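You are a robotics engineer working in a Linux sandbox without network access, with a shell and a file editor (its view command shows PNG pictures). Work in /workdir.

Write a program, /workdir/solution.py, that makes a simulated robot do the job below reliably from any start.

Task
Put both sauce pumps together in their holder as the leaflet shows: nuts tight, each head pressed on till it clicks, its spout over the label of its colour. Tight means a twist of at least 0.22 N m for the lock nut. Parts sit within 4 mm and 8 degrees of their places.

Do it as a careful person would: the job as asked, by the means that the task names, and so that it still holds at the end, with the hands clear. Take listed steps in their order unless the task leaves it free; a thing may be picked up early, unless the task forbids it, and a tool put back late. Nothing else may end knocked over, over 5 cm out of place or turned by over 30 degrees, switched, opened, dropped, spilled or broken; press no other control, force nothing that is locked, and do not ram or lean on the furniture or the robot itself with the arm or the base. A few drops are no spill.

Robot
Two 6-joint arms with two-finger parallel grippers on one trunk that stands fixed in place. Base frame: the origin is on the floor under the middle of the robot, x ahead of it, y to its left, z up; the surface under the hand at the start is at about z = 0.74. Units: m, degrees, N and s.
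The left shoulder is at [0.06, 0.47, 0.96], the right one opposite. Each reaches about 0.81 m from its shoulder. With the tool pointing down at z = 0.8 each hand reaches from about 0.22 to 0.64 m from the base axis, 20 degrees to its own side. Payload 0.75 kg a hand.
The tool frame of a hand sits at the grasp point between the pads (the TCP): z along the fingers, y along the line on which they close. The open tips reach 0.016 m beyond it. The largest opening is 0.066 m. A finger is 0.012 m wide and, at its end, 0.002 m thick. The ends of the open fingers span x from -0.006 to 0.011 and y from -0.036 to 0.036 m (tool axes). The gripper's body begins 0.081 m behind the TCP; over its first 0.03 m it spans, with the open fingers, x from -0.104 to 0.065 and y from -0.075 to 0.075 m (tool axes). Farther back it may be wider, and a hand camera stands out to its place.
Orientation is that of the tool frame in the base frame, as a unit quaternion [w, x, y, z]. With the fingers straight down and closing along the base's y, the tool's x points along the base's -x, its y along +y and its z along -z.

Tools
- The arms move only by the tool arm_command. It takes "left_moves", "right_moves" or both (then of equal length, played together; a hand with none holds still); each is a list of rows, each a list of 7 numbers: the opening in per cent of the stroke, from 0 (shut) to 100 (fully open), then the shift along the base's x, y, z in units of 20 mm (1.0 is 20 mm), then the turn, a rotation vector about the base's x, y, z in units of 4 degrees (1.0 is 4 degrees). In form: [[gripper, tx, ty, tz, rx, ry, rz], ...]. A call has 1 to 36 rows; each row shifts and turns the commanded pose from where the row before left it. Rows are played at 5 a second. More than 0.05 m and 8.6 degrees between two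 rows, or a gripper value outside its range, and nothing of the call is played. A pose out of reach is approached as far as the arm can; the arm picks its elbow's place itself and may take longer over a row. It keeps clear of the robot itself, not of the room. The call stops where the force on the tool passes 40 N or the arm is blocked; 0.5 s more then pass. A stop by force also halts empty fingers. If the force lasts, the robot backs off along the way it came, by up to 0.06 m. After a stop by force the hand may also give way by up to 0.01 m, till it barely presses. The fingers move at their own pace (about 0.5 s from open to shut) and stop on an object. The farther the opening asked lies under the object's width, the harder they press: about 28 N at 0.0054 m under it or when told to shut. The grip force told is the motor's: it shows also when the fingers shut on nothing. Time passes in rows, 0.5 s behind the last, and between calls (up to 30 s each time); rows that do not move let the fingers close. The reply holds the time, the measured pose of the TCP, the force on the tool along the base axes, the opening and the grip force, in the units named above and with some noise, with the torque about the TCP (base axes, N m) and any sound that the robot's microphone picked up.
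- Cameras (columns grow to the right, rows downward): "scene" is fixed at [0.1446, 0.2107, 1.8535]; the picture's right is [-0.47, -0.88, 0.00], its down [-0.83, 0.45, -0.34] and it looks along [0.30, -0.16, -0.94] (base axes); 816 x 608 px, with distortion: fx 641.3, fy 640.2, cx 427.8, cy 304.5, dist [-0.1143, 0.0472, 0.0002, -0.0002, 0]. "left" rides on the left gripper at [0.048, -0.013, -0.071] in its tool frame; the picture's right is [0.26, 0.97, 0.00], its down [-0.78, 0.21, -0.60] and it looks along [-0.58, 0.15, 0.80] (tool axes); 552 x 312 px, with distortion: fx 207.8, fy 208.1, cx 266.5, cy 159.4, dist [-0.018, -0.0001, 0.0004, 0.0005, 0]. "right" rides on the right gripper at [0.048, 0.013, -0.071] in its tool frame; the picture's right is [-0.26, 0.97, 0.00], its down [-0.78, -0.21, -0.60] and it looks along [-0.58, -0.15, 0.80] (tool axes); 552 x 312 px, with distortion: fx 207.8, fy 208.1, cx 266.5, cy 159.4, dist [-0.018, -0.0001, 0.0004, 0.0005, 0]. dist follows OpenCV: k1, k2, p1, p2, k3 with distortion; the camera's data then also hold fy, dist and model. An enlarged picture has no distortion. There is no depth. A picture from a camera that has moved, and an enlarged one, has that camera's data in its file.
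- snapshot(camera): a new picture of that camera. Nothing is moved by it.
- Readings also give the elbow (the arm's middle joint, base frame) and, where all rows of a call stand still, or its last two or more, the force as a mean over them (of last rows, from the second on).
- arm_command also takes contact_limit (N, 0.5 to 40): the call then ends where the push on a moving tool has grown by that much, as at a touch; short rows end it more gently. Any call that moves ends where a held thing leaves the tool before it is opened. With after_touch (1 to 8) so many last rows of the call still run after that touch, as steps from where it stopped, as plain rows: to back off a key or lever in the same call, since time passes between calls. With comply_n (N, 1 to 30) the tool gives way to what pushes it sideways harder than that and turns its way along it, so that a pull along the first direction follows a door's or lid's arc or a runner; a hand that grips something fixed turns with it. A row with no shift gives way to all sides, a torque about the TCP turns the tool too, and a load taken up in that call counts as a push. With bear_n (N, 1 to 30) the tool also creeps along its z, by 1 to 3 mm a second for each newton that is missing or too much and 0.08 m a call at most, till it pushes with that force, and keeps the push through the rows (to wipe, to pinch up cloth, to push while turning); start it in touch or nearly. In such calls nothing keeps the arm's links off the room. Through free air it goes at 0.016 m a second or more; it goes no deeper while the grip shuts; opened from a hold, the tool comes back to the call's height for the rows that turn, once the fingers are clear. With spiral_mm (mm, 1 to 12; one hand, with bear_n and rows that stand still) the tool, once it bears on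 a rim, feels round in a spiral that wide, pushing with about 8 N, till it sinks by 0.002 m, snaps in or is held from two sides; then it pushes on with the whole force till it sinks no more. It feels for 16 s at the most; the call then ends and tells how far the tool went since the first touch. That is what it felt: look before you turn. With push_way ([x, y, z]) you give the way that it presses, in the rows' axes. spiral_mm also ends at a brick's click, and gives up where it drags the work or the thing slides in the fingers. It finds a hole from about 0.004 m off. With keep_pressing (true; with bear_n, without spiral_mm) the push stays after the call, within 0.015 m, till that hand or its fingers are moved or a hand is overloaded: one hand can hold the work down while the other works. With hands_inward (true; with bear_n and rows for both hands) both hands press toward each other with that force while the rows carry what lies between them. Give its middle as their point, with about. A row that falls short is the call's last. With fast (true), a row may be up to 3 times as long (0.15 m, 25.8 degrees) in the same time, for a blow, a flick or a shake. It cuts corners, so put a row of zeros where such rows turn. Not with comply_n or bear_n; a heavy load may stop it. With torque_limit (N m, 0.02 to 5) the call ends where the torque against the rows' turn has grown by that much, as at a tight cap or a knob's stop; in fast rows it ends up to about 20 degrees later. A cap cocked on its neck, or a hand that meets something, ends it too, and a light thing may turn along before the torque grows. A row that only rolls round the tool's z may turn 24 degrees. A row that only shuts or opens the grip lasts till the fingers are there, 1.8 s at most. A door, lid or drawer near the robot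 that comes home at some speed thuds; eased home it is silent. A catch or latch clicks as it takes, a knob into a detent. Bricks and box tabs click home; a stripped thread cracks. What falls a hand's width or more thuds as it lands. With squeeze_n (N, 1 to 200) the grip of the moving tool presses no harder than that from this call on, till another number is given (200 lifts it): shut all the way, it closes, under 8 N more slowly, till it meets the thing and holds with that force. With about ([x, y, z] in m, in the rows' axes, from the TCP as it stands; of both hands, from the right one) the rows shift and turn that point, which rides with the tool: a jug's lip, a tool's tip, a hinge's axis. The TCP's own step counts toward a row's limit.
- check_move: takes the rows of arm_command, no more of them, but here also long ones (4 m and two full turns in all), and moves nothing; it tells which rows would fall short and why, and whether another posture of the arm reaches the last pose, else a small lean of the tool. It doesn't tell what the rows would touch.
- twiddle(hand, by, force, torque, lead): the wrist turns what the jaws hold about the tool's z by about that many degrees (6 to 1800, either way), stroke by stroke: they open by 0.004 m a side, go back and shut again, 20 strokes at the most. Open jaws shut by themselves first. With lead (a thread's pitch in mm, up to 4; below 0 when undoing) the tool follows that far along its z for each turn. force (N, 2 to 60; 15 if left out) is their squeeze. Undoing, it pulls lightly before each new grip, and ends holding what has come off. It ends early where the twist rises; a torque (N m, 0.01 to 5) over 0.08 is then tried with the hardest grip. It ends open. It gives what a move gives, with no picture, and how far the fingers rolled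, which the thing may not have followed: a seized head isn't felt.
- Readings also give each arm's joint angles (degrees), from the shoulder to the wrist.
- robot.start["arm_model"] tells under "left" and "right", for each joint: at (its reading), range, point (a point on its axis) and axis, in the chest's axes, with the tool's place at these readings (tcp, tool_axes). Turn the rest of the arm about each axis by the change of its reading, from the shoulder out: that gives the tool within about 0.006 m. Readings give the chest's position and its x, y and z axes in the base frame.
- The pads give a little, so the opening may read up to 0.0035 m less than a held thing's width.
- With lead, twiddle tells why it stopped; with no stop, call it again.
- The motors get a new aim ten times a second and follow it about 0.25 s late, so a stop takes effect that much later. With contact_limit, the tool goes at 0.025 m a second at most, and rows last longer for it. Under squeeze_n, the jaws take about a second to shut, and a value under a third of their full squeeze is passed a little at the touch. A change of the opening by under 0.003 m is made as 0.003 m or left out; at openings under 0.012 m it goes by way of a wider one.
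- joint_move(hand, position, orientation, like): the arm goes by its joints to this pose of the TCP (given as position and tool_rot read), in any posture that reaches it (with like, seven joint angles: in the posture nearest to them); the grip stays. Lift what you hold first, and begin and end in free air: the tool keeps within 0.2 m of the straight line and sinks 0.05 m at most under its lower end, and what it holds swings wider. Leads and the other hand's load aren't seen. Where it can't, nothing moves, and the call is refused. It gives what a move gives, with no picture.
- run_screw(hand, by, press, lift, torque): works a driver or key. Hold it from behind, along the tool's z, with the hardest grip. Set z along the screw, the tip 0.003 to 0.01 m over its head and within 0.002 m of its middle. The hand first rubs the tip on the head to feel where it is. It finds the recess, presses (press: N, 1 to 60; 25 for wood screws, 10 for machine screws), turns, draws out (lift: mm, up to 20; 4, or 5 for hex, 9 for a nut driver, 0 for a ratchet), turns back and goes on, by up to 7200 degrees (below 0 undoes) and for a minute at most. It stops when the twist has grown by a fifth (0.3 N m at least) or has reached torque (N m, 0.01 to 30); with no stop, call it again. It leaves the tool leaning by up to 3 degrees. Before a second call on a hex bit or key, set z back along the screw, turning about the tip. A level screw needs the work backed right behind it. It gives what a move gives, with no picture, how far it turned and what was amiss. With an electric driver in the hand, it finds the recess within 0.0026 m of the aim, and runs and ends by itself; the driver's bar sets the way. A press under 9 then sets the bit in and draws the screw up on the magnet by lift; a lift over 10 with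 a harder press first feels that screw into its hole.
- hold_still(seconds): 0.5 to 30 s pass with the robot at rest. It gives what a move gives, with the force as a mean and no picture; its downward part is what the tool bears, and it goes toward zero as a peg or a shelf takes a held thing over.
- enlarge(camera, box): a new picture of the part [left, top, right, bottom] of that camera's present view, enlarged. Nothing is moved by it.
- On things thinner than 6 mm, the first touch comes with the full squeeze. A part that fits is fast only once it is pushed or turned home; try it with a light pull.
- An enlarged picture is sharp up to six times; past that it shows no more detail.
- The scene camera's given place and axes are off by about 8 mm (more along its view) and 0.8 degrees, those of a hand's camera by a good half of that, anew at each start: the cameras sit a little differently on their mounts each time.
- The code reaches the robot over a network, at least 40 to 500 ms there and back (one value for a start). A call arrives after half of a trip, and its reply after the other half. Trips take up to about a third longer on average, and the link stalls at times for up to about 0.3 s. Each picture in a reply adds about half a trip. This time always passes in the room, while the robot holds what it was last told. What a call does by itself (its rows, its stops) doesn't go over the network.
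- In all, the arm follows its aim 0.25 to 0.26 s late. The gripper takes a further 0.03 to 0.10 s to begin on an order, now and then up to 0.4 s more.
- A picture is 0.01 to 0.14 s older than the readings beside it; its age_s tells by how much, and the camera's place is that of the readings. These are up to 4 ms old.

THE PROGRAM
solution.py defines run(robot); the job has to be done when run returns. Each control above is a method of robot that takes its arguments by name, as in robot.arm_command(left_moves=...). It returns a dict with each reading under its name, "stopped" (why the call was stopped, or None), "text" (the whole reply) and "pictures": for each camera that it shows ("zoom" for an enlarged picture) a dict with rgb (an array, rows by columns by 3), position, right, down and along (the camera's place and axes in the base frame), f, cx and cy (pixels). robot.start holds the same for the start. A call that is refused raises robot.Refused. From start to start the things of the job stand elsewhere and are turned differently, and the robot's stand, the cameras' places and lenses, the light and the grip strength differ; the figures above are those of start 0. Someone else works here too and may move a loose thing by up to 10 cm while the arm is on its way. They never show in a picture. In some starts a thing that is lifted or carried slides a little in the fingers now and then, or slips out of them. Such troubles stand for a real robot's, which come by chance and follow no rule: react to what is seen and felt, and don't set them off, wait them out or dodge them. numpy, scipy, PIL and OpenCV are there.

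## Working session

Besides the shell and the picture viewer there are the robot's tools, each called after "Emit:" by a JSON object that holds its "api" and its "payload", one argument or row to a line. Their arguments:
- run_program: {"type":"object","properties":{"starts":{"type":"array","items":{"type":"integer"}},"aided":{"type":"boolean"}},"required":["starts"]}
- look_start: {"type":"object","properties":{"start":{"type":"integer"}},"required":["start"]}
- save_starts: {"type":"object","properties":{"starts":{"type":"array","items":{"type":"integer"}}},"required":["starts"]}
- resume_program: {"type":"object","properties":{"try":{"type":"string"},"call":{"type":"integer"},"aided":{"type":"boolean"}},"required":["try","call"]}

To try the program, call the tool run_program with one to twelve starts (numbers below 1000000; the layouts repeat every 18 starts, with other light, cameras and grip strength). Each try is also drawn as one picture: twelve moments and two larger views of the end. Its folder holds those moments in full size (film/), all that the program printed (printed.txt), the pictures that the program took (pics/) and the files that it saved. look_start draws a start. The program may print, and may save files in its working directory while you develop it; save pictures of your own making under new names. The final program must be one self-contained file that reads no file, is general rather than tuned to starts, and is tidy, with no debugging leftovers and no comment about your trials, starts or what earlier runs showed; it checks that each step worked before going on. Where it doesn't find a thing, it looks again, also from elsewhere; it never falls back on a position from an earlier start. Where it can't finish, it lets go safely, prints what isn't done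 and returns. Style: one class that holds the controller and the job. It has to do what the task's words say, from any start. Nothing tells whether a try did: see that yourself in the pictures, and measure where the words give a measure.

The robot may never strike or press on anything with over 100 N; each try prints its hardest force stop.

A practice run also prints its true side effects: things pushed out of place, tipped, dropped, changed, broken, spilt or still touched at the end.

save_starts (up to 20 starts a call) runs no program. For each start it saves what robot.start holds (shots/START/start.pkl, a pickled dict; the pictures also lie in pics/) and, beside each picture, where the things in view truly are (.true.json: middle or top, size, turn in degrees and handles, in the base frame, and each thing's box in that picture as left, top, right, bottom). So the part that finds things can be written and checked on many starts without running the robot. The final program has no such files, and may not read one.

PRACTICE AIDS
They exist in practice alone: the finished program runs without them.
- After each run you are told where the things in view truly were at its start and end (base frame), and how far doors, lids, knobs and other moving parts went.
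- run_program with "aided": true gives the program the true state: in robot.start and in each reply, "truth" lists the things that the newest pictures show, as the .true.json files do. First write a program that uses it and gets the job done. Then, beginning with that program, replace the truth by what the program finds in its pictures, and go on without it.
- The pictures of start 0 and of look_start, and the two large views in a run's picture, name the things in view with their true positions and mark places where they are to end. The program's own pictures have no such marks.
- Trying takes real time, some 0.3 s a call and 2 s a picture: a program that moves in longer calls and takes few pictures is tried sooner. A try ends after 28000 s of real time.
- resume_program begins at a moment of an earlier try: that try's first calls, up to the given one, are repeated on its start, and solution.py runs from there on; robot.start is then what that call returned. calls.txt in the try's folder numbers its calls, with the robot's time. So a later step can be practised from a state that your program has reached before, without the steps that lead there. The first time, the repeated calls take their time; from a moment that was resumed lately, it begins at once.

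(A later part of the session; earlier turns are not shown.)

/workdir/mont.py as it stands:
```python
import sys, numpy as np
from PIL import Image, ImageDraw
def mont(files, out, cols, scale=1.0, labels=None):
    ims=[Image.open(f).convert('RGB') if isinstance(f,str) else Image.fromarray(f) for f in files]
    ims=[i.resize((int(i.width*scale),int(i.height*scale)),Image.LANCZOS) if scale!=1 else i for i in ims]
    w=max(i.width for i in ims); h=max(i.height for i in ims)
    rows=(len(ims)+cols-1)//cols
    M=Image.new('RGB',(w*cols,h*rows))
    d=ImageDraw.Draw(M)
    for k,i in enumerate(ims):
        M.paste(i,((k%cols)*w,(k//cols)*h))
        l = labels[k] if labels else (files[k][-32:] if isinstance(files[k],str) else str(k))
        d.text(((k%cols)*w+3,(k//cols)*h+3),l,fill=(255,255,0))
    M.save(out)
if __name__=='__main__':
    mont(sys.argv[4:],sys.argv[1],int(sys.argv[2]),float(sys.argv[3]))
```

```bash
cd /workdir; sed -n 331,600p src/e2_job.py
```

```text
        arm.load = None
        self.set_grip(arm, WAYS[part.kind].gape)
        self.suppose(part, T, STILL)
        self.rise(arm, .045)
        if part.kind == 'spring':
            part.shape = spring_model(part.phase)
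        if part.kind in ('ball', 'spring') and all(self.look_at_joint(eye, part, pump, STUCK)[1] for eye in (helper, arm)):
            raise RuntimeError(f'the {part.kind} did not drop into the barrel')
        self.put_in_place(part, pump, T)
        if part.kind not in ('ball', 'spring') and 'head' not in part.kind:
            self.jostle(pump)
            seen = any([self.look_at_joint(eye, part, pump, STUCK)[1] for eye in (helper, arm)])
            if not seen:
                self.watch(helper, T[:3, 3], facing(self.tool(arm)) + 40 * DEG)
                seen = self.look_at_joint(helper, part, pump, STUCK)[1]
            miss = gap(part.T, part.home)
            log('  seated', seen, miss * S)
            if not seen or norm(miss[:2]) > .005 or abs(miss[2]) > .0035 or norm(miss[3:5]) > 4 * DEG:
                self.take_back(part, pump, not seen)
                raise RuntimeError(f'the {part.kind} did not come to rest in its place')

    def back_off(self, arm, pump):
        if arm.load is not None:
            self.lift_clear(arm, pump)
        else:
            self.set_grip(arm, max(arm.opening, min(arm.width + .02, .066)))
            self.rise(arm, .04)

    def fit_part(self, kind, pump):
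        """Take a part of that kind and set it in, trying again after whatever goes wrong."""
        arm, trouble = self.arm_for(kind), None
        for attempt in range(6):
            try:
                if trouble:
                    self.back_off(arm, pump)
                if arm.load is None:
                    parts = [part for part in self.parts[kind] if part.home is None]
                    if not any([not part.lost or self.find_again(part) for part in parts]):
                        break
                    if norm(gap(self.tool(self.other(arm)), self.holder.T)[:2]) < .17:
                        self.park(self.other(arm))
                    parts = [part for part in parts if not part.lost]
                    parts = [part for part in parts if self.over_seat(part, pump)] or parts
                    self.pick(arm, *self.choose_hold(arm, parts, pump, attempt), pump)
                part = arm.load
                goal = self.bring(arm, part, pump, attempt)
                self.line_up(arm, part, pump, goal)
                self.enter(arm, part, pump, goal)
                if 'head' in kind:
                    self.press_on(arm, part, pump, goal)
                self.let_go(arm, part, pump)
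                return
            except RuntimeError as error:
                trouble = error
                log('TROUBLE', error)
        raise trouble or RuntimeError(f'the {kind} was not found again')

    # ------------------------------------------------------------ turning nuts and heads

    def grasp_in_place(self, part, yaw, tilt):
        return pose(self.where(part)[:3, 3]) @ self.grasp(part.kind, yaw, tilt)

    def turning_ranges(self, part, pump):
        """For each arm and tilt, the unbroken ranges of yaws through which the hand can turn the part."""
        way, ranges = WAYS[part.kind], []
        others = self.bodies([self.holder, *pump.parts.values()])
        for arm, tilt in product(self.arms, np.array([25, 30, 35, 40]) * DEG):
            def free(yaw):
                G = self.grasp_in_place(part, yaw, tilt)
                return stretch(arm, G) < REACH - .006 and self.room(arm, G, way.gape, others) > .012
            for usable, yaws in groupby(self.radial(arm, self.where(part)[:3, 3]) + np.arange(-55, 56, 5) * DEG, free):
                if usable:
                    ranges.append((arm, tilt, list(yaws)))
        if not ranges:
            raise RuntimeError(f'the {part.kind} is out of reach')
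        return ranges

    def reach_round(self, arm, part, pump, yaw, tilt):
        """Bring the open fingers down round a part that is in place."""
        def goal(height=0.):
            return self.within_reach(arm, raised(self.grasp_in_place(part, yaw, tilt), height))
        if norm(gap(self.tool(self.other(arm)), goal())[:2]) < .3:
            self.park(self.other(arm))
        arm.opening = WAYS[part.kind].gape
        self.travel(arm, goal(.045))
        self.jostle(pump)
        if not self.look(arm, [pump.parts['cover'], part])[1]:
            raise RuntimeError(f'the {part.kind} could not be seen')
        self.glide(arm, goal(.02), goal(.006))
        self.settle_at(arm, goal, .0012, .0025)

    def swing(self, arm, part, yaw, tilt, sink=0., pace=8 * DEG, **options):
        """Turn the hand round the part to that yaw. Gives how far it has turned."""
        first, path = facing(self.tool(arm)), [arm.q]
        angle = wrap(yaw - first)
        for s in eased(3 + int(1.5 * abs(angle) / pace)):
            path.append(self.joints_for(arm, raised(self.grasp_in_place(part, first + s * angle, tilt), -sink), path[-1]))
        self.follow(arm, path[1:], **options)
        return wrap(facing(self.tool(arm)) - first)

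    def screw(self, arm, nut, yaw, tilt, pace):
        """Turn the gripped nut till the hand is at that yaw, and note how far that has sunk it."""
        turned = -self.swing(arm, nut, yaw, tilt, .001, pace, trust=0)
        nut.home = pose(UP * max(nut.T[2, 3] - PITCH * turned / (2 * np.pi), NUT_SEAT))
        nut.T = raised(nut.T, nut.home[2, 3] - nut.T[2, 3])
        return turned

    def twist_home(self, arm, nut, last, tilt):
        """Turn the gripped nut in short steps toward the yaw last. Tells whether it has borne the twist."""
        twists = [0., 0.]
        while wrap(facing(self.tool(arm)) - last) > 0 and not self.stop:
            turned = self.screw(arm, nut, facing(self.tool(arm)) - 8 * DEG, tilt, 8 * DEG)
            twists.append(self.twist[arm.name])
            log('   twist', '%.1f' % (turned / DEG), self.reply[arm.name + '_wrist_torque'], self.reply[arm.name + '_force'], arm.lag / DEG, arm.width, truth_of(self, nut))
            if min(twists[-2:]) > TWIST:
                return True
            if sum(twist > TWIST / 2 for twist in twists) > 5 or len(twists) > 20:
                break
        return False

    def tighten(self, pump):
        """Run the nut down in long, light strokes, then twist it home with the full grip."""
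        nut, gape = pump.parts['nut'], WAYS['nut'].gape
        arm, tilt, yaws = best((yaws[0] - yaws[-1] + tilt - .4 * (arm is self.right), (arm, tilt, yaws))
                               for arm, tilt, yaws in self.turning_ranges(nut, pump))
        log('  tighten', arm.name, tilt / DEG, yaws[0] / DEG, yaws[-1] / DEG)
        self.reach_round(arm, nut, pump, yaws[-1], tilt)
        for stroke in range(5 + int(1400 * DEG / max(yaws[-1] - yaws[0], 20 * DEG))):
            free = (nut.T[2, 3] - NUT_SEAT) / PITCH * 2 * np.pi - 20 * DEG
            final, tight = free < 20 * DEG, False
            first = (yaws[-1] + 2 * yaws[len(yaws) // 2]) / 3 if final else yaws[-1]
            self.swing(arm, nut, first, tilt, trust=.5)
            if final:
                self.settle_at(arm, lambda: self.grasp_in_place(nut, first, tilt), .001, .002)
                self.set_grip(arm, 0, squeeze_n=200)
                tight = self.twist_home(arm, nut, yaws[0], tilt)
                self.bear(arm, arm.q, np.zeros(3), nut.T[:3, 3])
            else:
                self.set_grip(arm, .048)
                turned = self.screw(arm, nut, max(yaws[0], first - free), tilt, 8 * DEG)
                log('   stroke', stroke, '%.0f of %.0f' % (turned / DEG, free / DEG), arm.width, self.reply[arm.name + '_wrist_torque'], truth_of(self, nut))
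            self.set_grip(arm, gape)
            if stroke % 3 == 2 or free < 250 * DEG:
                self.jostle(pump)
                self.look(arm, [pump.parts['cover'], nut], slack=STUCK)
            if tight and nut.T[2, 3] < NUT_SEAT + .002:
                nut.home = pose(UP * NUT_SEAT)
                self.rise(arm, .08)
                return
        raise RuntimeError('the nut would not come tight')

    def aim_spout(self, pump, arm):
        """Have the arm look at the head, and turn it till its spout is over the label."""
        head = pump.parts[pump.colour + ' head']
        for _ in range(7):
            self.jostle(pump)
            self.loosen(head, (0, 0, 0, 3 * DEG))
            if not self.look(arm, [pump.parts['nut'], head], slack=(.002, .002, 2 * DEG, 20 * DEG))[1]:
                raise RuntimeError(f'the {head.kind} could not be seen')
            spout = bearing(self.where(head)[:, 0])
            error = wrap(bearing(self.holder.T[:, 0]) + SPOUT_WAY - spout)
            log('  spout error %.1f' % (error / DEG), truth_of(self, head))
            if abs(error) < 3 * DEG:
                return
            options = []
            for hand, tilt, yaws in self.turning_ranges(head, pump):
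                for first, angle in product(yaws, (error, error - np.sign(error) * 2 * np.pi)):
                    last, askew = np.clip(first + angle, yaws[0], yaws[-1]), abs(wrap(first - spout, np.pi))
                    if askew < SPOUT_ASIDE and abs(last - first) > DEG:
                        rest = abs(first + angle - last)
                        cost = min(20 * rest, 1) + rest + .3 * (askew + tilt + (hand is not arm))
                        options.append((cost, (hand, tilt, first, last)))
            if not options:
                break
            arm, tilt, first, last = best(options)
            log('  turn head', arm.name, tilt / DEG, first / DEG, last / DEG)
            self.reach_round(arm, head, pump, first, tilt)
            self.set_grip(arm, 0, squeeze_n=15)
            turned = self.swing(arm, head, facing(self.tool(arm)) + last - first, tilt, pace=6 * DEG, trust=0, torque_limit=.3)
            self.set_grip(arm, WAYS[head.kind].gape)
            head.T = head.T @ pose(yaw=turned)
            self.rise(arm, .04)
        raise RuntimeError(f'the spout of the {head.kind} could not be turned over its label')

    # ------------------------------------------------------------ the job

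    def repeat(self, step, pump):
        """Do a step on a pump, trying again after a look at the holder if it goes wrong."""
        for tries_left in (2, 1, 0):
            try:
                return step(pump)
            except RuntimeError as error:
                log('TROUBLE', error)
                if not tries_left:
                    raise
                for arm in self.arms:
                    self.back_off(arm, pump)
                self.check_holder(self.arms[tries_left % 2])

    def check_spout(self, pump):
        point = self.where(pump.parts[pump.colour + ' head'])[:3, 3]
        arm = best((norm(point - arm.points[1]), arm) for arm in self.arms)
        self.park(self.other(arm))
        self.watch(arm, point, bearing(self.holder.T[:, 0]))
        self.look(arm, [self.holder])
        self.aim_spout(pump, arm)

    def assemble(self):
        self.draw_holder_near(self.find_all())
        mark(self, 'found')
        for step in STEPS:
            shoulder = self.arm_for(step).points[1]
            for pump in sorted(self.pumps, key=lambda pump: -norm(apply(self.holder.T, (pump.x, 0, 0)) - shoulder)):
                self.fit_part(pump.colour + ' head' if step == 'head' else step, pump)
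                if step == 'nut':
                    self.repeat(self.tighten, pump)
                if step == 'head':
                    self.repeat(self.check_spout, pump)
                self.done.append((step, pump.colour))
                mark(self, step + '_' + pump.colour)
        self.push_holder_back()
        for pump in self.pumps:
            self.repeat(self.check_spout, pump)

    def clear_hands(self):
        """Put down what is held where it was taken, and move both hands away."""
        for arm in self.arms:
            try:
                part = arm.load
                if part is not None:
                    self.rise(arm, .06)
                    self.travel(arm, raised(arm.taken_at, .04))
                    self.approach(arm, arm.taken_at, .03, trust=0)
                    arm.load = None
                    self.suppose(part, self.where(part), NUDGE)
                self.set_grip(arm, max(arm.opening, min(arm.width + .02, .066)))
                self.rise(arm, .04)
                self.park(arm)
            except (RuntimeError, self.robot.Refused) as error:
                print(f'The {arm.name} hand could not be cleared: {error}.')

    def work(self):
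        try:
            self.assemble()
            print('Both pumps are put together.')
        except (RuntimeError, self.robot.Refused) as error:
            left = [f'{step} of the {colour} pump' for step in STEPS for colour in ('red', 'yellow')
                    if (step, colour) not in self.done]
            print(f'Stopped because {error}. Not done: {", ".join(left) or "the last check of the spouts"}.')
        finally:
            self.clear_hands()
```

```bash
cd /workdir; ls runs | tail -15; grep -n -A40 "mark barrel_" runs/029_start182/log.txt | sed -n 42,130p | cut -c1-200
```

```text
028_start183
028_start185
028_start193
029_start180
029_start181
029_start182
029_start184
029_start186
029_start187
029_start189
029_start190
029_start191
029_start192
029_start195
029_start196
199-      colour 0.89
200-   look 207 r ball 0.92 n32 s0.7 [ 0.1  0.1 -0.  -0.   0.  -0. ] T[-10 -3 0 y-89 t2 z0.745]
201-      colour 0.89
202-  shut 0.0187 9.8 [-0.57  0.62  0.05 -0.15  0.14  0.03]
203-TROUBLE the fingers missed the ball
204-  hold cost 111.8 tilt 0
205-   look 219 r ball 1.00 n32 s0.7 [ 0.2 -1.1 -0.   0.   0.  -0. ] T[-10 -3 0 y-88 t3 z0.745]
206-      colour 0.89
207-   look 221 r ball 0.90 n32 s1.2 [ 0.2  0.2 -0.  -0.   0.   0. ] T[-11 -3 0 y-88 t3 z0.745]
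208-      colour 0.89
209-  shut 0.0193 9.6 [ 0.    2.27  0.97  0.06 -0.01 -0.29]
210-TROUBLE the fingers missed the ball
211-  hold cost 111.7 tilt 0
212-   look 234 r ball 0.98 n32 s0.4 [ 0.2 -0.7 -0.   0.  -0.  -0. ] T[-11 -2 0 y-88 t1 z0.745]
213-      colour 0.89
214-   look 236 r ball 0.88 n32 s0.5 [ 0.1  0.1 -0.  -0.   0.  -0. ] T[-11 -2 0 y-88 t1 z0.745]
215-      colour 0.89
216-  shut 0.0187 9.5 [-1.25  0.74 -0.33 -0.04  0.1   0.17]
217-TROUBLE the fingers missed the ball
218-  hold cost 111.7 tilt 0
219-   look 245 r ball 0.96 n32 s0.7 [ 0.7 -1.  -0.   0.   0.  -0. ] T[-10 -2 0 y-88 t3 z0.744]
220-      colour 0.89
221-   look 247 r ball 0.86 n32 s0.8 [ 0.2  0.1 -0.  -0.   0.  -0. ] T[-11 -3 0 y-88 t3 z0.744]
222-      colour 0.89
```

```bash
cd /workdir; for d in runs/029_*; do echo $d; grep -h "shut 0.0[01]" $d/log.txt | awk '{print $2}' | tr '\n' ' '; echo; done; cat m.sh
```

```text
runs/029_start180
0.0023 0.0023 0.0148 0.0148 
runs/029_start181
0.0022 0.0022 0.0147 0.0147 0.0088 0.0086 0.0196 
runs/029_start182
0.0021 0.0021 0.0193 0.0187 0.0187 0.0193 0.0187 0.0193 
runs/029_start184
0.0022 0.0021 0.0147 0.0147 
runs/029_start186
0.0022 0.0022 0.0148 0.0148 
runs/029_start187
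0.0024 0.0021 0.0189 0.0189 0.0189 0.0189 0.0189 0.0182 
runs/029_start189
0.0022 0.0022 0.0147 0.0147 
runs/029_start190
0.0021 0.0021 0.0147 0.0147 0.0088 0.0084 
runs/029_start191
0.0022 0.0022 0.0147 0.0147 0.0083 0.0086 0.0195 
runs/029_start192
0.0023 0.0023 0.0148 0.0148 0.0086 0.0086 
runs/029_start195
0.0023 0.0023 0.0147 0.0147 0.0084 0.0087 0.0196 
runs/029_start196
0.0023 0.0023 0.0148 0.0148 0.0086 0.0086 
#!/bin/bash
# m.sh run cols scale n n n...
r=$(ls -d /workdir/runs/$1* | head -1); c=$2; s=$3; shift 3
f=""; for n in "$@"; do f="$f $r/o/$(printf %03d $n).jpg"; done
python3 /workdir/mont.py /workdir/v/a.png $c $s $f
```

```bash
cd /workdir; grep -n -A22 "mark barrel_" runs/029_start182/log.txt | tail -24 | cut -c1-200; echo; grep -n -A22 "mark barrel_" runs/029_start187/log.txt | tail -24 | cut -c1-200; grep -h "hold cost" runs/029_*/log.txt | sort | uniq -c | sort -k4 -n | tail -30; grep -h -A12 "mark barrel_" runs/029_*/log.txt | grep "hold cost.*tilt 0"
```

```text
--
182:== mark barrel_red call 182 t 388 03:36:10 cpu 33 rss 267
183-  hold cost 111.7 tilt 0
184-   look 184 r ball 0.99 n32 s1.1 [ 1.8  0.6 -0.  -0.   0.  -0. ] T[-9 -2 0 y-88 t0 z0.745]
185-      colour 0.89
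186-   look 186 r ball 0.89 n32 s1.0 [ 0.2  0.1 -0.  -0.   0.   0. ] T[-9 -3 0 y-88 t0 z0.745]
187-      colour 0.89
188-  shut 0.0193 9.7 [-0.93  0.94 -0.29  0.11 -0.15  0.07]
189-TROUBLE the fingers missed the ball
190-  hold cost 111.7 tilt 0
191-   look 194 r ball 0.99 n32 s0.7 [ 0.6 -1.1 -0.   0.   0.  -0. ] T[-9 -2 0 y-88 t3 z0.744]
192-      colour 0.89
193-   look 196 r ball 0.93 n32 s0.8 [ 0.   0.2 -0.  -0.   0.   0. ] T[-9 -3 0 y-88 t3 z0.744]
194-      colour 0.89
195-  shut 0.0187 10.2 [-0.92  1.24  0.98 -0.13  0.02  0.23]
196-TROUBLE the fingers missed the ball
197-  hold cost 111.8 tilt 0
198-   look 205 r ball 0.97 n32 s1.3 [ 2.2 -0.3 -0.   0.   0.  -0. ] T[-10 -3 0 y-89 t2 z0.745]
199-      colour 0.89
200-   look 207 r ball 0.92 n32 s0.7 [ 0.1  0.1 -0.  -0.   0.  -0. ] T[-10 -3 0 y-89 t2 z0.745]
201-      colour 0.89
202-  shut 0.0187 9.8 [-0.57  0.62  0.05 -0.15  0.14  0.03]
203-TROUBLE the fingers missed the ball
204-  hold cost 111.8 tilt 0

236-  seated True [ 0.27  0.01 -0.24  0.03 -0.   -0.  ]
237:== mark barrel_yellow call 243 t 490 03:38:46 cpu 39 rss 266
238-  hold cost 105.9 tilt 0
239-   look 245 r ball 0.99 n32 s0.8 [ 1.   0.7 -0.  -0.   0.  -0. ] T[-2 3 0 y-90 t0 z0.745]
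240-      colour 0.89
241-   look 247 r ball 0.91 n32 s0.8 [ 0.1  0.1 -0.  -0.   0.  -0. ] T[-2 3 0 y-90 t0 z0.745]
242-      colour 0.89
243-  shut 0.0189 7.7 [-1.83  1.75  0.39  0.    0.28 -0.02]
244-TROUBLE the fingers missed the ball
245-  hold cost 105.9 tilt 0
246-   look 254 r ball 0.98 n32 s0.4 [ 0.3 -0.  -0.   0.   0.  -0. ] T[-2 3 0 y-90 t0 z0.745]
247-      colour 0.89
248-   look 256 r ball 0.88 n32 s0.8 [ 0.1  0.1 -0.  -0.   0.   0. ] T[-3 3 0 y-90 t0 z0.745]
249-      colour 0.89
250-  shut 0.0189 8.8 [-1.23  1.34  1.11  0.1   0.19 -0.15]
251-TROUBLE the fingers missed the ball
252-  hold cost 106.2 tilt 0
253-   look 265 r ball 0.98 n32 s0.7 [-0.4 -1.3 -0.   0.  -0.  -0. ] T[-2 3 0 y-90 t1 z0.745]
254-      colour 0.89
255-   look 267 r ball 0.89 n32 s0.9 [ 0.1  0.2 -0.  -0.  -0.   0. ] T[-2 3 0 y-90 t1 z0.745]
256-      colour 0.89
257-  shut 0.0189 8.6 [-0.21  1.78  1.18  0.03  0.05 -0.14]
258-TROUBLE the fingers missed the ball
259-  hold cost 106.1 tilt 0
      1   hold cost 4.6 tilt 40
      1   hold cost 4.8 tilt 35
      1   hold cost 4.8 tilt 40
      1   hold cost 4.9 tilt 25
      1   hold cost 4.9 tilt 40
      1   hold cost 5.0 tilt 40
      1   hold cost 5.4 tilt 40
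      1   hold cost 5.9 tilt 40
      1   hold cost 6.8 tilt 0
      1   hold cost 7.6 tilt 30
      1   hold cost 102.9 tilt 0
      1   hold cost 103.8 tilt 0
      2   hold cost 104.3 tilt 0
      1   hold cost 105.7 tilt 0
      2   hold cost 105.9 tilt 0
      1   hold cost 106.0 tilt 0
      2   hold cost 106.1 tilt 0
      1   hold cost 106.2 tilt 0
      1   hold cost 106.9 tilt 0
      4   hold cost 111.7 tilt 0
      2   hold cost 111.8 tilt 0
      1   hold cost 112.3 tilt 0
      1   hold cost 114.2 tilt 0
      1   hold cost 114.4 tilt 0
      1   hold cost 118.2 tilt 0
      1   hold cost 120.3 tilt 0
      1   hold cost 121.9 tilt 0
      1   hold cost 122.0 tilt 0
      1   hold cost 123.2 tilt 0
      1   hold cost 127.0 tilt 0
  hold cost 112.3 tilt 0
  hold cost 123.2 tilt 0
  hold cost 111.7 tilt 0
  hold cost 111.7 tilt 0
  hold cost 121.9 tilt 0
  hold cost 105.7 tilt 0
  hold cost 105.9 tilt 0
  hold cost 105.9 tilt 0
  hold cost 114.4 tilt 0
  hold cost 118.2 tilt 0
  hold cost 122.0 tilt 0
  hold cost 127.0 tilt 0
  hold cost 120.3 tilt 0
  hold cost 106.9 tilt 0
```

```bash
cd /workdir; ./m.sh 029_start182 2 0.7 205 207 219 221; ls runs/029_start182/o | tail -30 | tr '\n' ' '
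```

```text
176.jpg 176.pkl 181.jpg 181.pkl 182.jpg 182.pkl 184.jpg 184.pkl 186.jpg 186.pkl 194.jpg 194.pkl 196.jpg 196.pkl 205.jpg 205.pkl 207.jpg 207.pkl 219.jpg 219.pkl 221.jpg 221.pkl 234.jpg 234.pkl 236.jpg 236.pkl 245.jpg 245.pkl 247.jpg 247.pkl 
```

View /workdir/v/a.png

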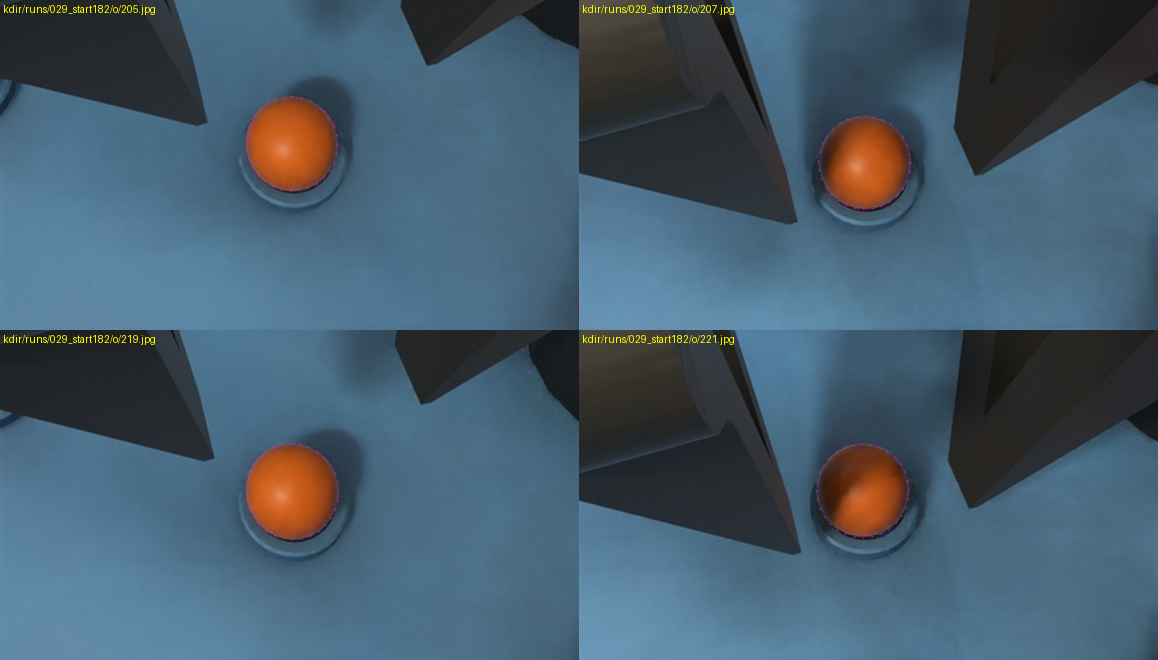

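```bash
cd /workdir; awk '/mark collar_/{c++} c>=2' runs/029_start192/log.txt | cut -c1-190 | head -120
```

```text
== mark collar_red call 709 t 1664 04:13:53 cpu 62 rss 268
  hold cost 3.1 tilt 40
   look 711 r yellow head 0.85 n104 s2.0 [-0.  -0.5  0.  -0.  -0.2  0.7] 
      colour 0.92
   look 713 r yellow head 0.84 n122 s1.3 [ 0.1 -0.1  0.  -0.  -0.   0.3] 
      colour 0.94
  shut 0.0364 25.1 [-0.51 -0.9  -0.06 -0.17  0.08 -0.17]
   look 721 r yellow head 0.89 n92 s1.8 [ 0.3 -1.   0.4  1.6  0.7  2.6] 
   look 724 r yellow head 0.92 n92 s0.6 [-0.1 -0.  -0.   0.1  0.3  0.2] 
   look 724 r nut 1.00 n12 s0.8 [-0.7  0.3 -0.2  0.  -0.   0.1] T[-5 2 -0 y-5 t0 z0.874]
   look 724 r plunger 0.94 n28 s0.6 [-0.2 -0.2  0.3  0.1 -0.2 -0. ] T[-4 2 -0 y142 t0 z0.856]
   look 725 l nut 0.97 n56 s1.0 [ 0.6  0.  -0.  -0.   0.  -0. ] T[-5 2 -0 y-5 t0 z0.874]
   look 725 l plunger 0.89 n26 s0.7 [ 0.1  0.1 -0.2 -0.2  0.   0. ] T[-5 1 0 y142 t0 z0.856]
   look 725 l yellow head 0.82 n63 s2.4 [-0.9 -0.2  0.6 -0.2 -0.3 -0.3] 
  off [-0.43  0.75 -0.53 -0.02  0.07 -0.03] change [-0.28  1.26 -0.15  0.11 -0.2   0.15]
   look 732 l nut 0.97 n53 s1.3 [ 0.2 -0.  -0.1 -0.   0.  -0. ] T[-5 1 -0 y-5 t0 z0.874]
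   look 732 l plunger 0.83 n14 s4.5 [ 0.1  0.3 -0.1 -0.1  0.1 -0.2] T[-4 1 0 y143 t1 z0.856]
   look 732 l yellow head 0.81 n58 s1.7 [-0.8 -0.4  0.2  0.  -1.  -0.4] 
  enter 8 [   0.09    0.51   -1.68    1.65   -0.3  -110.29] [0.5, 1.4, 3.7]
TROUBLE the yellow head caught on the plunger
   look 735 r yellow head 0.92 n91 s1.5 [ 0.3  0.2 -0.  -0.   0.8  0.5] 
   look 735 r nut none  T[-5 2 -0 y-4 t0 z0.874]
   look 735 r plunger 0.95 n27 s1.0 [-0.6 -0.4  0.3  0.2 -0.4 -0. ] T[-5 2 -0 y144 t0 z0.856]
   look 736 l nut 0.97 n57 s1.3 [ 0.8  0.7 -0.2 -0.1  0.   0. ] T[-5 2 -0 y-4 t0 z0.874]
   look 736 l plunger 0.93 n26 s1.0 [-0.1 -0.1 -0.  -0.4  0.2 -0. ] T[-5 2 0 y144 t0 z0.856]
   look 736 l yellow head 0.83 n66 s1.3 [-0.4  0.   0.2 -0.1 -0.2 -0.1] 
  off [-0.34 -0.39 -0.33 -0.03  0.09 -0.24] change [-1.32  0.3   0.17  0.08 -0.76 -0.36]
   look 742 l nut 0.97 n56 s1.0 [ 0.2 -0.1 -0.1 -0.   0.  -0. ] T[-5 2 -0 y-4 t0 z0.874]
   look 742 l plunger 0.90 n14 s0.4 [-0. -0. -0. -0.  0. -0.] T[-4 1 -0 y144 t0 z0.856]
   look 742 l yellow head 0.78 n59 s1.3 [-0.8 -0.5  0.1  0.1 -0.7 -0.2] 
  enter 8 [  -0.5    -0.42   -1.64    1.45   -0.08 -110.5 ] [-1.7, -1.9, 1.3]
TROUBLE the yellow head caught on the plunger
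   look 746 r yellow head 0.92 n92 s1.3 [ 0.3  0.2 -0.1 -0.   0.6  0.4] 
   look 746 r nut 1.00 n12 s0.9 [-0.9 -0.1 -0.2  0.  -0.   0. ] T[-5 1 -0 y-4 t0 z0.874]
   look 746 r plunger 0.92 n28 s1.0 [-0.1 -0.5  0.3  0.4 -0.2 -0. ] T[-4 1 -0 y144 t0 z0.856]
   look 747 l nut 0.97 n57 s1.3 [ 0.6  0.1 -0.1 -0.2  0.  -0. ] T[-5 1 -0 y-4 t0 z0.874]
   look 747 l plunger 0.87 n26 s1.1 [ 0.2 -0.2 -0.4 -0.4  0.  -0. ] T[-5 1 0 y144 t0 z0.856]
   look 747 l yellow head 0.82 n82 s1.6 [ 0.2  0.1 -0.2 -0.4 -0.2 -0.4] 
  off [ 0.32  0.43 -0.99 -0.06 -0.08  0.14] change [-1.02 -0.99  0.07  0.31 -0.57 -0.08]
   look 752 l nut 0.96 n56 s0.6 [ 0.1 -0.  -0.1  0.   0.  -0. ] T[-6 1 0 y-4 t0 z0.874]
      moved plunger (0.69, 2.7)
   look 752 l plunger 0.82 n20 s4.1 [-0.4  4.5 -0.4 -0.9  0.2  1.6] T[-4 -3 0 y144 t1 z0.856]
   look 752 l yellow head 0.83 n72 s2.2 [-0.1 -0.8 -0.4  0.3 -0.4 -0.5] 
  enter 8 [   1.2    -8.5    -1.65    1.54    0.45 -113.31] [2.3, 3.8, 2.7]
TROUBLE the yellow head caught on the plunger
   look 756 r yellow head 0.92 n92 s1.3 [ 0.   0.4  0.2 -0.2  0.6  0.6] 
   look 756 r nut none  T[-5 -7 0 y-4 t0 z0.874]
      moved plunger (0.89, 3.9)
   look 756 r plunger 0.89 n27 s2.3 [ 0.1 -5.6  0.1  0.8 -0.1 -1.9] T[-5 -1 0 y144 t0 z0.856]
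   look 757 l nut 0.96 n57 s1.8 [-0.2 -2.7  0.2  0.3 -0.3 -0.8] T[-5 1 -0 y-4 t0 z0.874]
   look 757 l plunger 0.90 n26 s0.9 [-0.1  0.3 -0.1 -0.2 -0.1  0.1] T[-4 1 0 y144 t0 z0.856]
   look 757 l yellow head 0.88 n45 s3.1 [ 0.4  0.1  0.1  0.7 -1.2 -0.9] 
  off [-0.23  0.3   0.64  0.05  0.11 -0.09] change [ 0.13 -8.5  -0.13  0.17 -0.18 -2.95]
   look 761 r yellow head 0.92 n92 s1.0 [-0.   0.1 -0.1 -0.   0.4  0.3] 
   look 761 r nut 0.94 n17 s1.2 [ 0.4  0.3  0.   0.  -0.1  0.1] T[-6 0 -0 y-4 t0 z0.874]
   look 761 r plunger 0.98 n19 s1.6 [-0.2  0.1 -0.2  0.1 -0.1  0.3] T[-5 0 1 y144 t0 z0.856]
   look 762 l nut 0.96 n56 s1.1 [ 0.2 -0.3 -0.1  0.1 -0.  -0.1] T[-5 0 -0 y-4 t0 z0.874]
   look 762 l plunger 0.98 n28 s0.9 [-0.1  0.   0.  -0.1  0.   0. ] T[-5 1 1 y144 t0 z0.856]
   look 762 l yellow head 0.84 n50 s2.6 [ 0.6  0.3 -0.4  0.4 -0.3 -0.5] 
  off [-0.4  -0.3   0.47  0.28  0.38 -0.72] change [ 0.16 -0.05 -0.01 -0.07 -0.1   0.27]
   look 764 l nut 0.96 n56 s1.1 [ 0.2 -0.2 -0.1  0.  -0.  -0.1] T[-5 0 -0 y-4 t0 z0.874]
   look 764 l plunger 0.98 n16 s1.1 [ 0.   0.1 -0.  -0.   0.   0.1] T[-5 -0 0 y143 t1 z0.856]
   look 764 l yellow head 0.91 n49 s1.4 [ 0.1 -0.2 -0.4  0.8 -0.3 -0.5] 
  enter 8 [   0.67   -1.06   -0.77    1.44    1.43 -121.39] [-1.2, 0.1, 2.2]
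TROUBLE the yellow head caught on the plunger
   look 768 r yellow head 0.92 n92 s1.6 [ 0.1  0.   0.3 -0.6  0.4  0.6] 
   look 768 r nut none  T[-6 0 -0 y-4 t0 z0.874]
   look 768 r plunger 0.97 n26 s0.9 [-0.3 -0.7  0.1  0.5 -0.3 -0.1] T[-5 1 0 y139 t0 z0.856]
   look 769 l nut 0.97 n56 s1.0 [ 0.4 -0.4 -0.2 -0.   0.  -0.1] T[-6 1 -0 y-4 t0 z0.874]
   look 769 l plunger 0.96 n28 s1.0 [-0.2  0.  -0.2 -0.3  0.3  0. ] T[-6 1 0 y139 t0 z0.856]
   look 769 l yellow head 0.83 n62 s2.2 [-0.7 -0.1  0.6 -0.5 -0.1  0.1] 
  off [ 0.27 -0.68 -2.13 -0.24  0.03  0.27] change [-0.21 -0.77 -0.74  0.84 -0.36 -0.88]
   look 776 l nut 0.97 n56 s0.9 [ 0.2 -0.2 -0.1  0.   0.  -0. ] T[-6 1 0 y-4 t0 z0.874]
   look 776 l plunger 0.95 n16 s1.4 [ 0.1  0.2  0.   0.1 -0.1 -0.1] T[-6 1 1 y140 t0 z0.856]
   look 776 l yellow head 0.77 n58 s0.8 [-0.7 -0.  -0.2  0.  -0.2 -0.1] 
  enter 8 [  -0.78   -0.09   -0.71    0.67    0.15 -119.54] [0.3, 0.6, 0.7]
TROUBLE the yellow head caught on the plunger
   look 780 r yellow head 0.91 n92 s0.8 [-0.   0.1  0.1  0.   0.3  0.4] 
   look 780 r nut none  T[-6 1 -0 y-4 t0 z0.874]
   look 780 r plunger 0.99 n28 s1.2 [-1.  -0.4  0.3  0.4 -0.5  0.1] T[-5 1 0 y135 t0 z0.856]
   look 781 l nut 0.97 n57 s1.1 [ 0.6 -0.2 -0.1  0.  -0.  -0.1] T[-6 1 -0 y-4 t0 z0.874]
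   look 781 l plunger 0.98 n28 s1.0 [-0.1 -0.3  0.1 -0.4  0.1 -0.1] T[-5 1 0 y135 t0 z0.856]
   look 781 l yellow head 0.85 n63 s1.2 [-0.4 -0.1  0.2 -0.1 -0.3 -0.1] 
  off [ 0.36  0.65 -1.5  -0.11 -0.02 -0.07] change [-1.25 -0.31  0.02  0.05 -0.15 -0.43]
   look 787 l nut 0.96 n56 s1.4 [ 0.2 -0.  -0.2  0.   0.   0. ] T[-6 1 0 y-4 t0 z0.874]
   look 787 l plunger 0.42 n15 s1.0  T[-5 2 0 y135 t1 z0.856]
   look 787 l yellow head 0.79 n59 s1.3 [-0.6 -0.5  0.   0.1 -0.9 -0.1] 
  enter 8 [   0.85    1.99   -1.73    1.62   -0.17 -110.2 ] [-0.3, -0.7, 4.9]
TROUBLE the yellow head caught on the plunger
== mark end call 796 t 1884 04:27:44 cpu 68 rss 268
```

```bash
cd /workdir; for s in 181 190 191 195 196; do echo == $s; awk '/mark collar_/{c++} c>=2' runs/029_start$s/log.txt | grep -E "enter|press|HEARD|STOP|TROUBLE|spout|turn head|hold cost|mark|push" | cut -c1-210; done | head -150
```

```text
== 181
== mark collar_red call 724 t 1708 04:17:52 cpu 63 rss 265
  hold cost 3.0 tilt 40
  enter 8 [ -1.18   0.11  -1.36   0.15  -0.93 131.15] [2.7, 5.5, 3.6]
TROUBLE the yellow head caught on the plunger
  enter 8 [ -0.21   1.09  -1.24   0.86  -1.7  130.88] [-1.2, -0.4, 1.6]
TROUBLE the yellow head caught on the plunger
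  enter 8 [  0.55   0.42  -2.2    0.67  -1.48 130.42] [2.6, 4.5, 4.5]
   press 4 [-2.6, -4.1, 0.6] [0.15, -0.06, -0.02] [-1.03 -3.59 -2.1  -0.26  0.54 -0.  ] [ 0.15  0.59 -0.91 -0.39 -0.07  0.2 ] 0.0363
   press 8 [-1.3, -4.5, 4.0] [0.13, -0.05, 0.02] [-0.72 -1.99 -2.94 -0.49  0.69 -0.02] [ 0.26  0.59 -0.63 -0.78 -0.96  0.36] 0.0363
   press 12 [1.7, 1.7, 11.7] [0.0, -0.01, -0.01] [-1.58 -1.16 -5.77 -0.58  0.51 -0.13] [ 0.21  0.53 -0.25 -0.82 -1.89  0.23] 0.0363
   press 15 [2.5, 3.2, 15.6] [-0.02, 0.01, -0.01] [-1.3  -0.37 -6.78 -0.11  0.32 -0.11] [ 0.16  0.6  -0.29 -0.9  -2.14  0.07] 0.0363
   press 18 [-1.3, -2.9, 17.2] [0.21, -0.13, 0.02] [-1.63 -0.95 -7.56 -0.27  0.4  -0.09] [ 0.11  0.73 -0.37 -0.99 -2.54 -0.05] 0.0363
HEARD 773 None ['heard: snap'] 0.066 0.0363
   press 21 [-2.3, -3.2, 18.8] [0.21, -0.04, -0.01] [ -1.73  -0.96 -11.56  -0.59   0.54  -0.06] [ 0.06  0.64  0.07 -1.09 -3.52 -0.12] 0.0363
  pressed True True [ 1.17 11.16]
  spout error 133.2 
  turn head right 40.0 34.122328578459346 84.12232857845935
  spout error 90.6 
  turn head left 25.0 -100.45392829106838 -9.85786728700721
  spout error -0.5 
== mark head_yellow call 807 t 1919 04:29:50 cpu 70 rss 265
  hold cost 1.2 tilt 30
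  enter 8 [ -1.36  -0.92  -1.53   0.32  -0.39 170.01] [-1.1, -1.2, 1.6]
TROUBLE the red head caught on the plunger
  enter 8 [  1.21   1.65  -2.18  -0.08  -0.91 170.39] [-0.7, -1.9, 1.9]
   press 4 [0.0, 0.2, 1.7] [0.11, -0.07, 0.02] [-0.02 -1.8  -3.14 -0.39  0.2  -0.08] [ 0.06  0.06  0.03  0.06 -0.43 -0.04] 0.0365
   press 8 [-0.2, 1.6, 6.2] [0.18, -0.06, 0.03] [-0.32 -1.99 -4.63 -0.41  0.29 -0.1 ] [ 0.13  0.14  0.04  0.07 -0.93 -0.08] 0.0365
   press 12 [1.7, 2.6, 10.3] [0.0, 0.03, -0.02] [-0.69 -1.72 -5.23 -0.31  0.22 -0.07] [ 0.15  0.27 -0.06  0.1  -1.26 -0.14] 0.0365
   press 15 [0.1, -0.6, 12.9] [0.07, -0.07, 0.0] [-1.46 -1.12 -5.93 -0.41  0.18  0.48] [ 0.14  0.36 -0.07 -0.07 -1.7   0.31] 0.0365
HEARD 842 None ['heard: snap'] 0.066 0.0365
   press 18 [0.2, 1.0, 14.2] [0.11, -0.09, -0.01] [-0.76 -1.43 -9.97 -0.77  0.09 -0.05] [ 0.02  0.33  0.16  0.39 -2.46 -0.01] 0.0365
  pressed True True [1.16 9.49]
  spout error 91.3 
  turn head left 25.0 -111.58107622345223 -20.249711037666472
  spout error 8.3 
  turn head left 25.0 -26.60744386117989 -18.338985685549936
  spout error -0.4 
== mark head_red call 871 t 2068 04:37:56 cpu 76 rss 265
push back [ 94.6  -35.32   0.39] left -18.07176529571162
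pushed [95.49 92.76 -0.  ] [-70.51 -14.08  -0.06   0.04  -0.02 -13.32]
push back [ 46.33 -26.87   0.02] left 11.781702069088459
pushed [52.93  2.86 -0.  ] [-25.75 -29.51  -0.17   0.49   0.25 -10.39]
push back [ 8.18 -4.2  -0.06] left 3.5576379817708608
pushed [-0.31 -0.87  0.  ] [-27.86 -31.43  -0.24   0.48   0.28 -10.27]
  spout error -5.5 
  turn head right 25.0 4.363715690376921 -1.1422111725873432
  spout error 5.5 
  turn head right 25.0 -5.511905306740424 -0.04258557940858896
  spout error 0.2 
  spout error -0.9 
== mark end call 1007 t 2401 04:50:26 cpu 88 rss 265
== 190
== mark collar_red call 650 t 1616 04:12:27 cpu 63 rss 268
  hold cost 2.4 tilt 40
  enter 8 [ 0.9  -0.5  -4.65 -0.51 -0.06  0.14] [-0.6, -0.6, 1.8]
   press 4 [4.2, 5.3, 6.8] [-0.09, 0.07, 0.02] [ 0.24 -0.38 -4.62 -0.18 -0.1   0.22] [ 0.03 -0.02  0.06 -0.02 -0.12  0.26] 0.0364
   press 8 [3.3, 5.3, 8.3] [0.16, -0.05, -0.01] [-0.5  -1.5  -5.44 -0.5   0.09 -0.2 ] [-0.02  0.06  0.09  0.35 -0.59 -0.05] 0.0364
   press 12 [4.9, 7.5, 12.9] [0.05, -0.04, -0.01] [-1.11 -1.75 -5.79 -0.31  0.46 -0.15] [-0.    0.22 -0.01  0.26 -1.06 -0.17] 0.0364
   press 15 [2.5, 2.6, 14.1] [0.15, -0.08, -0.03] [-1.34 -2.15 -6.68 -0.47  0.53 -0.15] [ 0.01  0.38 -0.07  0.2  -1.72 -0.29] 0.0364
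   press 18 [2.6, 3.5, 17.5] [0.07, -0.02, -0.02] [-1.36 -2.1  -7.2  -0.41  0.42 -0.09] [ 0.02  0.6  -0.26  0.16 -2.21 -0.37] 0.0364
HEARD 678 None ['heard: snap'] 0.0658 0.0364
   press 21 [1.1, 0.9, 19.6] [0.12, 0.02, 0.01] [ -1.34  -1.46 -11.66  -0.65   0.51   0.41] [ 0.07  0.58  0.07 -0.21 -3.17  0.16] 0.0364
  pressed True True [ 0.9  10.79]
  spout error -85.1 
  turn head right 40.0 90.12003849557402 20.12003849557402
  spout error -24.2 
  turn head right 40.0 40.16521266767531 15.976651192436165
  spout error -1.1 
== mark head_yellow call 708 t 1767 04:20:03 cpu 66 rss 268
  hold cost 1.6 tilt 30
  enter 8 [  1.95   0.92  -2.36  -3.46  -0.52 159.74] [0.5, 1.3, 4.1]
   press 4 [-3.5, -2.5, 0.4] [0.1, -0.12, -0.03] [-1.71 -3.43 -2.46 -0.66 -0.23  0.03] [-0.06  0.48 -0.65  0.58 -0.04 -0.15] 0.0364
   press 8 [-2.0, -1.2, 5.4] [0.0, 0.04, -0.02] [-0.16 -2.71 -4.91 -0.79  0.19  0.11] [-0.    0.48 -0.45  0.96 -0.81 -0.18] 0.0364
   press 12 [1.0, -1.0, 11.5] [-0.04, 0.08, 0.03] [ 0.63 -2.3  -6.22 -0.71  0.2   0.1 ] [ 0.1   0.37 -0.08  1.27 -1.59 -0.17] 0.0364
   press 15 [1.0, 0.5, 15.5] [0.11, 0.06, -0.04] [ 0.62 -1.02 -7.49 -0.37 -0.18  0.05] [ 0.1   0.35  0.02  1.62 -1.77 -0.22] 0.0364
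HEARD 733 None ['heard: snap'] 0.0658 0.0364
   press 18 [0.3, 0.5, 15.9] [0.07, -0.02, -0.02] [  0.24  -2.23 -11.64  -0.56   0.13   0.33] [ 0.22  0.32  0.21  1.74 -2.37  0.07] 0.0364
  pressed True True [ 2.97 11.02]
  spout error 104.8 
  turn head left 35.0 -92.32292947064954 -12.322929470649544
  spout error 29.6 
  turn head left 35.0 -42.308376788960196 -12.715001577556277
  spout error 1.3 
== mark head_red call 763 t 1913 04:27:06 cpu 71 rss 268
  spout error -3.1 
  turn head right 25.0 7.209170153294896 4.073487612335919
  spout error 3.5 
  turn head right 25.0 2.2450511428691025 5.788344055463518
  spout error -0.0 
  spout error 6.1 
  turn head left 25.0 -0.9871807719904053 5.144416610487788
  spout error -6.9 
  turn head left 25.0 8.978659005644433 2.127915096348741
  spout error -0.2 
== mark end call 819 t 2046 04:30:43 cpu 75 rss 268
== 191
== mark collar_yellow call 695 t 1549 04:10:33 cpu 63 rss 266
  hold cost 2.4 tilt 40
  enter 8 [ 0.27  0.44 -4.07  1.29 -1.77 -8.94] [1.1, 0.9, 2.9]
   press 4 [-3.2, -5.1, 0.8] [0.13, 0.02, -0.03] [-0.98 -2.5  -4.15 -0.46 -0.3  -0.03] [-0.08  0.49 -0.8   0.48  0.13 -0.12] 0.0362
   press 8 [-2.9, -5.1, 6.0] [0.08, -0.05, -0.03] [-0.77 -1.84 -4.39 -0.73 -0.1   0.12] [-0.13  0.6  -0.77  0.89 -0.45 -0.17] 0.0362
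   press 12 [-1.4, -0.3, 11.7] [0.08, 0.0, -0.03] [-0.35 -1.33 -4.92 -0.95 -0.05  0.28] [-0.17  0.39 -0.09  1.31 -1.55 -0.13] 0.0362
   press 15 [-1.5, 0.9, 15.8] [0.07, -0.08, -0.01] [ 0.01 -0.77 -5.61 -0.5  -0.33  0.17] [-0.23  0.37  0.05  1.73 -1.87 -0.1 ] 0.0362
   press 18 [-1.4, -1.3, 19.1] [0.08, -0.1, -0.02] [-0.2  -1.39 -6.7  -0.48 -0.11 -0.05] [-0.27  0.47  0.03  2.12 -2.2  -0.27] 0.0362
HEARD 725 None ['heard: snap'] 0.0656 0.0362
   press 21 [0.5, 1.0, 21.6] [0.05, -0.06, 0.01] [ -0.39  -1.85 -10.74  -0.71   0.1    0.09] [-0.27  0.47  0.26  2.4  -2.96 -0.33] 0.0362
  pressed True True [ 1.52 10.12]
  spout error -86.2 
  turn head right 40.0 88.87520995143052 28.875209951430534
  spout error -23.9 
  turn head right 40.0 53.99610835532215 30.074648451341712
  spout error -4.7 
  turn head right 40.0 33.95958786158697 29.304315753709627
  spout error -0.7 
== mark head_red call 769 t 1720 04:18:05 cpu 66 rss 266
  hold cost 1.9 tilt 30
  enter 8 [  0.85   0.6   -4.1   -1.22  -1.67 139.62] [2.4, 3.0, 3.7]
   press 4 [-3.2, -3.1, 0.0] [0.12, -0.08, -0.02] [-2.51 -2.89 -4.32 -0.47 -0.21  0.26] [-0.1   0.53 -0.78  0.33  0.06  0.08] 0.0362
   press 8 [-1.3, 0.1, 5.6] [-0.08, 0.1, 0.0] [-2.06 -2.26 -4.55 -0.66  0.03  0.44] [-0.17  0.75 -1.01  0.57 -0.4   0.28] 0.0362
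   press 12 [-1.9, -0.4, 11.4] [-0.03, 0.08, -0.01] [ 0.19 -1.33 -6.06 -0.87 -0.08  0.07] [-0.25  0.59 -0.54  1.19 -1.17  0.04] 0.0362
   press 15 [0.3, 1.6, 15.6] [-0.14, 0.13, 0.0] [ 0.29 -0.29 -6.97 -0.48 -0.15  0.33] [-0.29  0.42 -0.17  1.48 -1.61  0.17] 0.0362
HEARD 793 None ['heard: snap'] 0.0656 0.0362
   press 18 [2.6, 2.8, 16.9] [0.04, 0.05, 0.04] [ -0.13  -1.56 -11.34  -0.69  -0.17   0.02] [-0.37  0.42 -0.03  2.07 -2.06 -0.07] 0.0362
  pressed True True [ 0.69 10.59]
  spout error 130.1 
  turn head right 25.0 7.472130771162122 107.47213077116213
  spout error 30.8 
  turn head right 25.0 -2.276678811001164 28.493101386043833
  spout error -0.6 
== mark head_yellow call 823 t 1842 04:23:20 cpu 71 rss 266
push back [116.48   2.7   -0.23] right -20.291523757308443
STOP 830 stopped in row 5 (right hand): the arm was blocked (hand on something outside); the commanded pose is now the measured one [] 0.0656 0.0659
STOP 831 stopped in row 8 (right hand): the arm was blocked (hand on something outside); the commanded pose is now the measured one [] 0.0656 0.0659
STOP 832 stopped in row 8 (right hand): the arm was blocked (hand on something outside); the commanded pose is now the measured one [] 0.0656 0.0659
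STOP 833 stopped in row 7 (right hand): the arm was blocked (hand on something outside); the commanded pose is now the measured one [] 0.0656 0.0659
STOP 834 stopped in row 8 (right hand): the arm was blocked (hand on something outside); the commanded pose is now the measured one [] 0.0656 0.0659
STOP 835 stopped in row 8 (right hand): the arm was blocked (hand on something outside); the commanded pose is now the measured one [] 0.0656 0.0659
STOP 836 stopped in row 7 (right hand): the arm was blocked (hand on something outside); the commanded pose is now the measured one [] 0.0656 0.0659
STOP 837 stopped in row 8 (right hand): the arm was blocked (hand on something outside); the commanded pose is now the measured one [] 0.0656 0.0659
STOP 839 stopped in row 4 (right hand): the arm was blocked (hand on something outside); the commanded pose is now the measured one [] 0.0656 0.0659
STOP 840 stopped in row 8 (right hand): the arm was blocked (hand on something outside); the commanded pose is now the measured one [] 0.0656 0.0659
STOP 842 stopped in row 8 (right hand): the arm was blocked (hand on something outside); the commanded pose is now the measured one [] 0.0656 0.0659
STOP 843 stopped in row 8 (right hand): the arm was blocked (hand on something outside); the commanded pose is now the measured one [] 0.0656 0.0659
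STOP 844 stopped in row 8 (right hand): the arm was blocked (hand on something outside); the commanded pose is now the measured one [] 0.0656 0.0659
STOP 846 stopped in row 5 (right hand): the arm was blocked (hand on something outside); the commanded pose is now the measured one [] 0.0656 0.0659
STOP 847 stopped in row 8 (right hand): the arm was blocked (hand on something outside); the commanded pose is now the measured one [] 0.0656 0.0659
STOP 848 stopped in row 7 (right hand): the arm was blocked (hand on something outside); the commanded pose is now the measured one [] 0.0656 0.0659
STOP 849 stopped in row 7 (right hand): the arm was blocked (hand on something outside); the commanded pose is now the measured one [] 0.0656 0.0659
STOP 850 stopped in row 8 (right hand): the arm was blocked (hand on something outside); the commanded pose is now the measured one [] 0.0656 0.0659
```

```bash
cd /workdir; ./m.sh 029_start192 2 0.8 724 725 732 742; 
```

```text
(no output)
```

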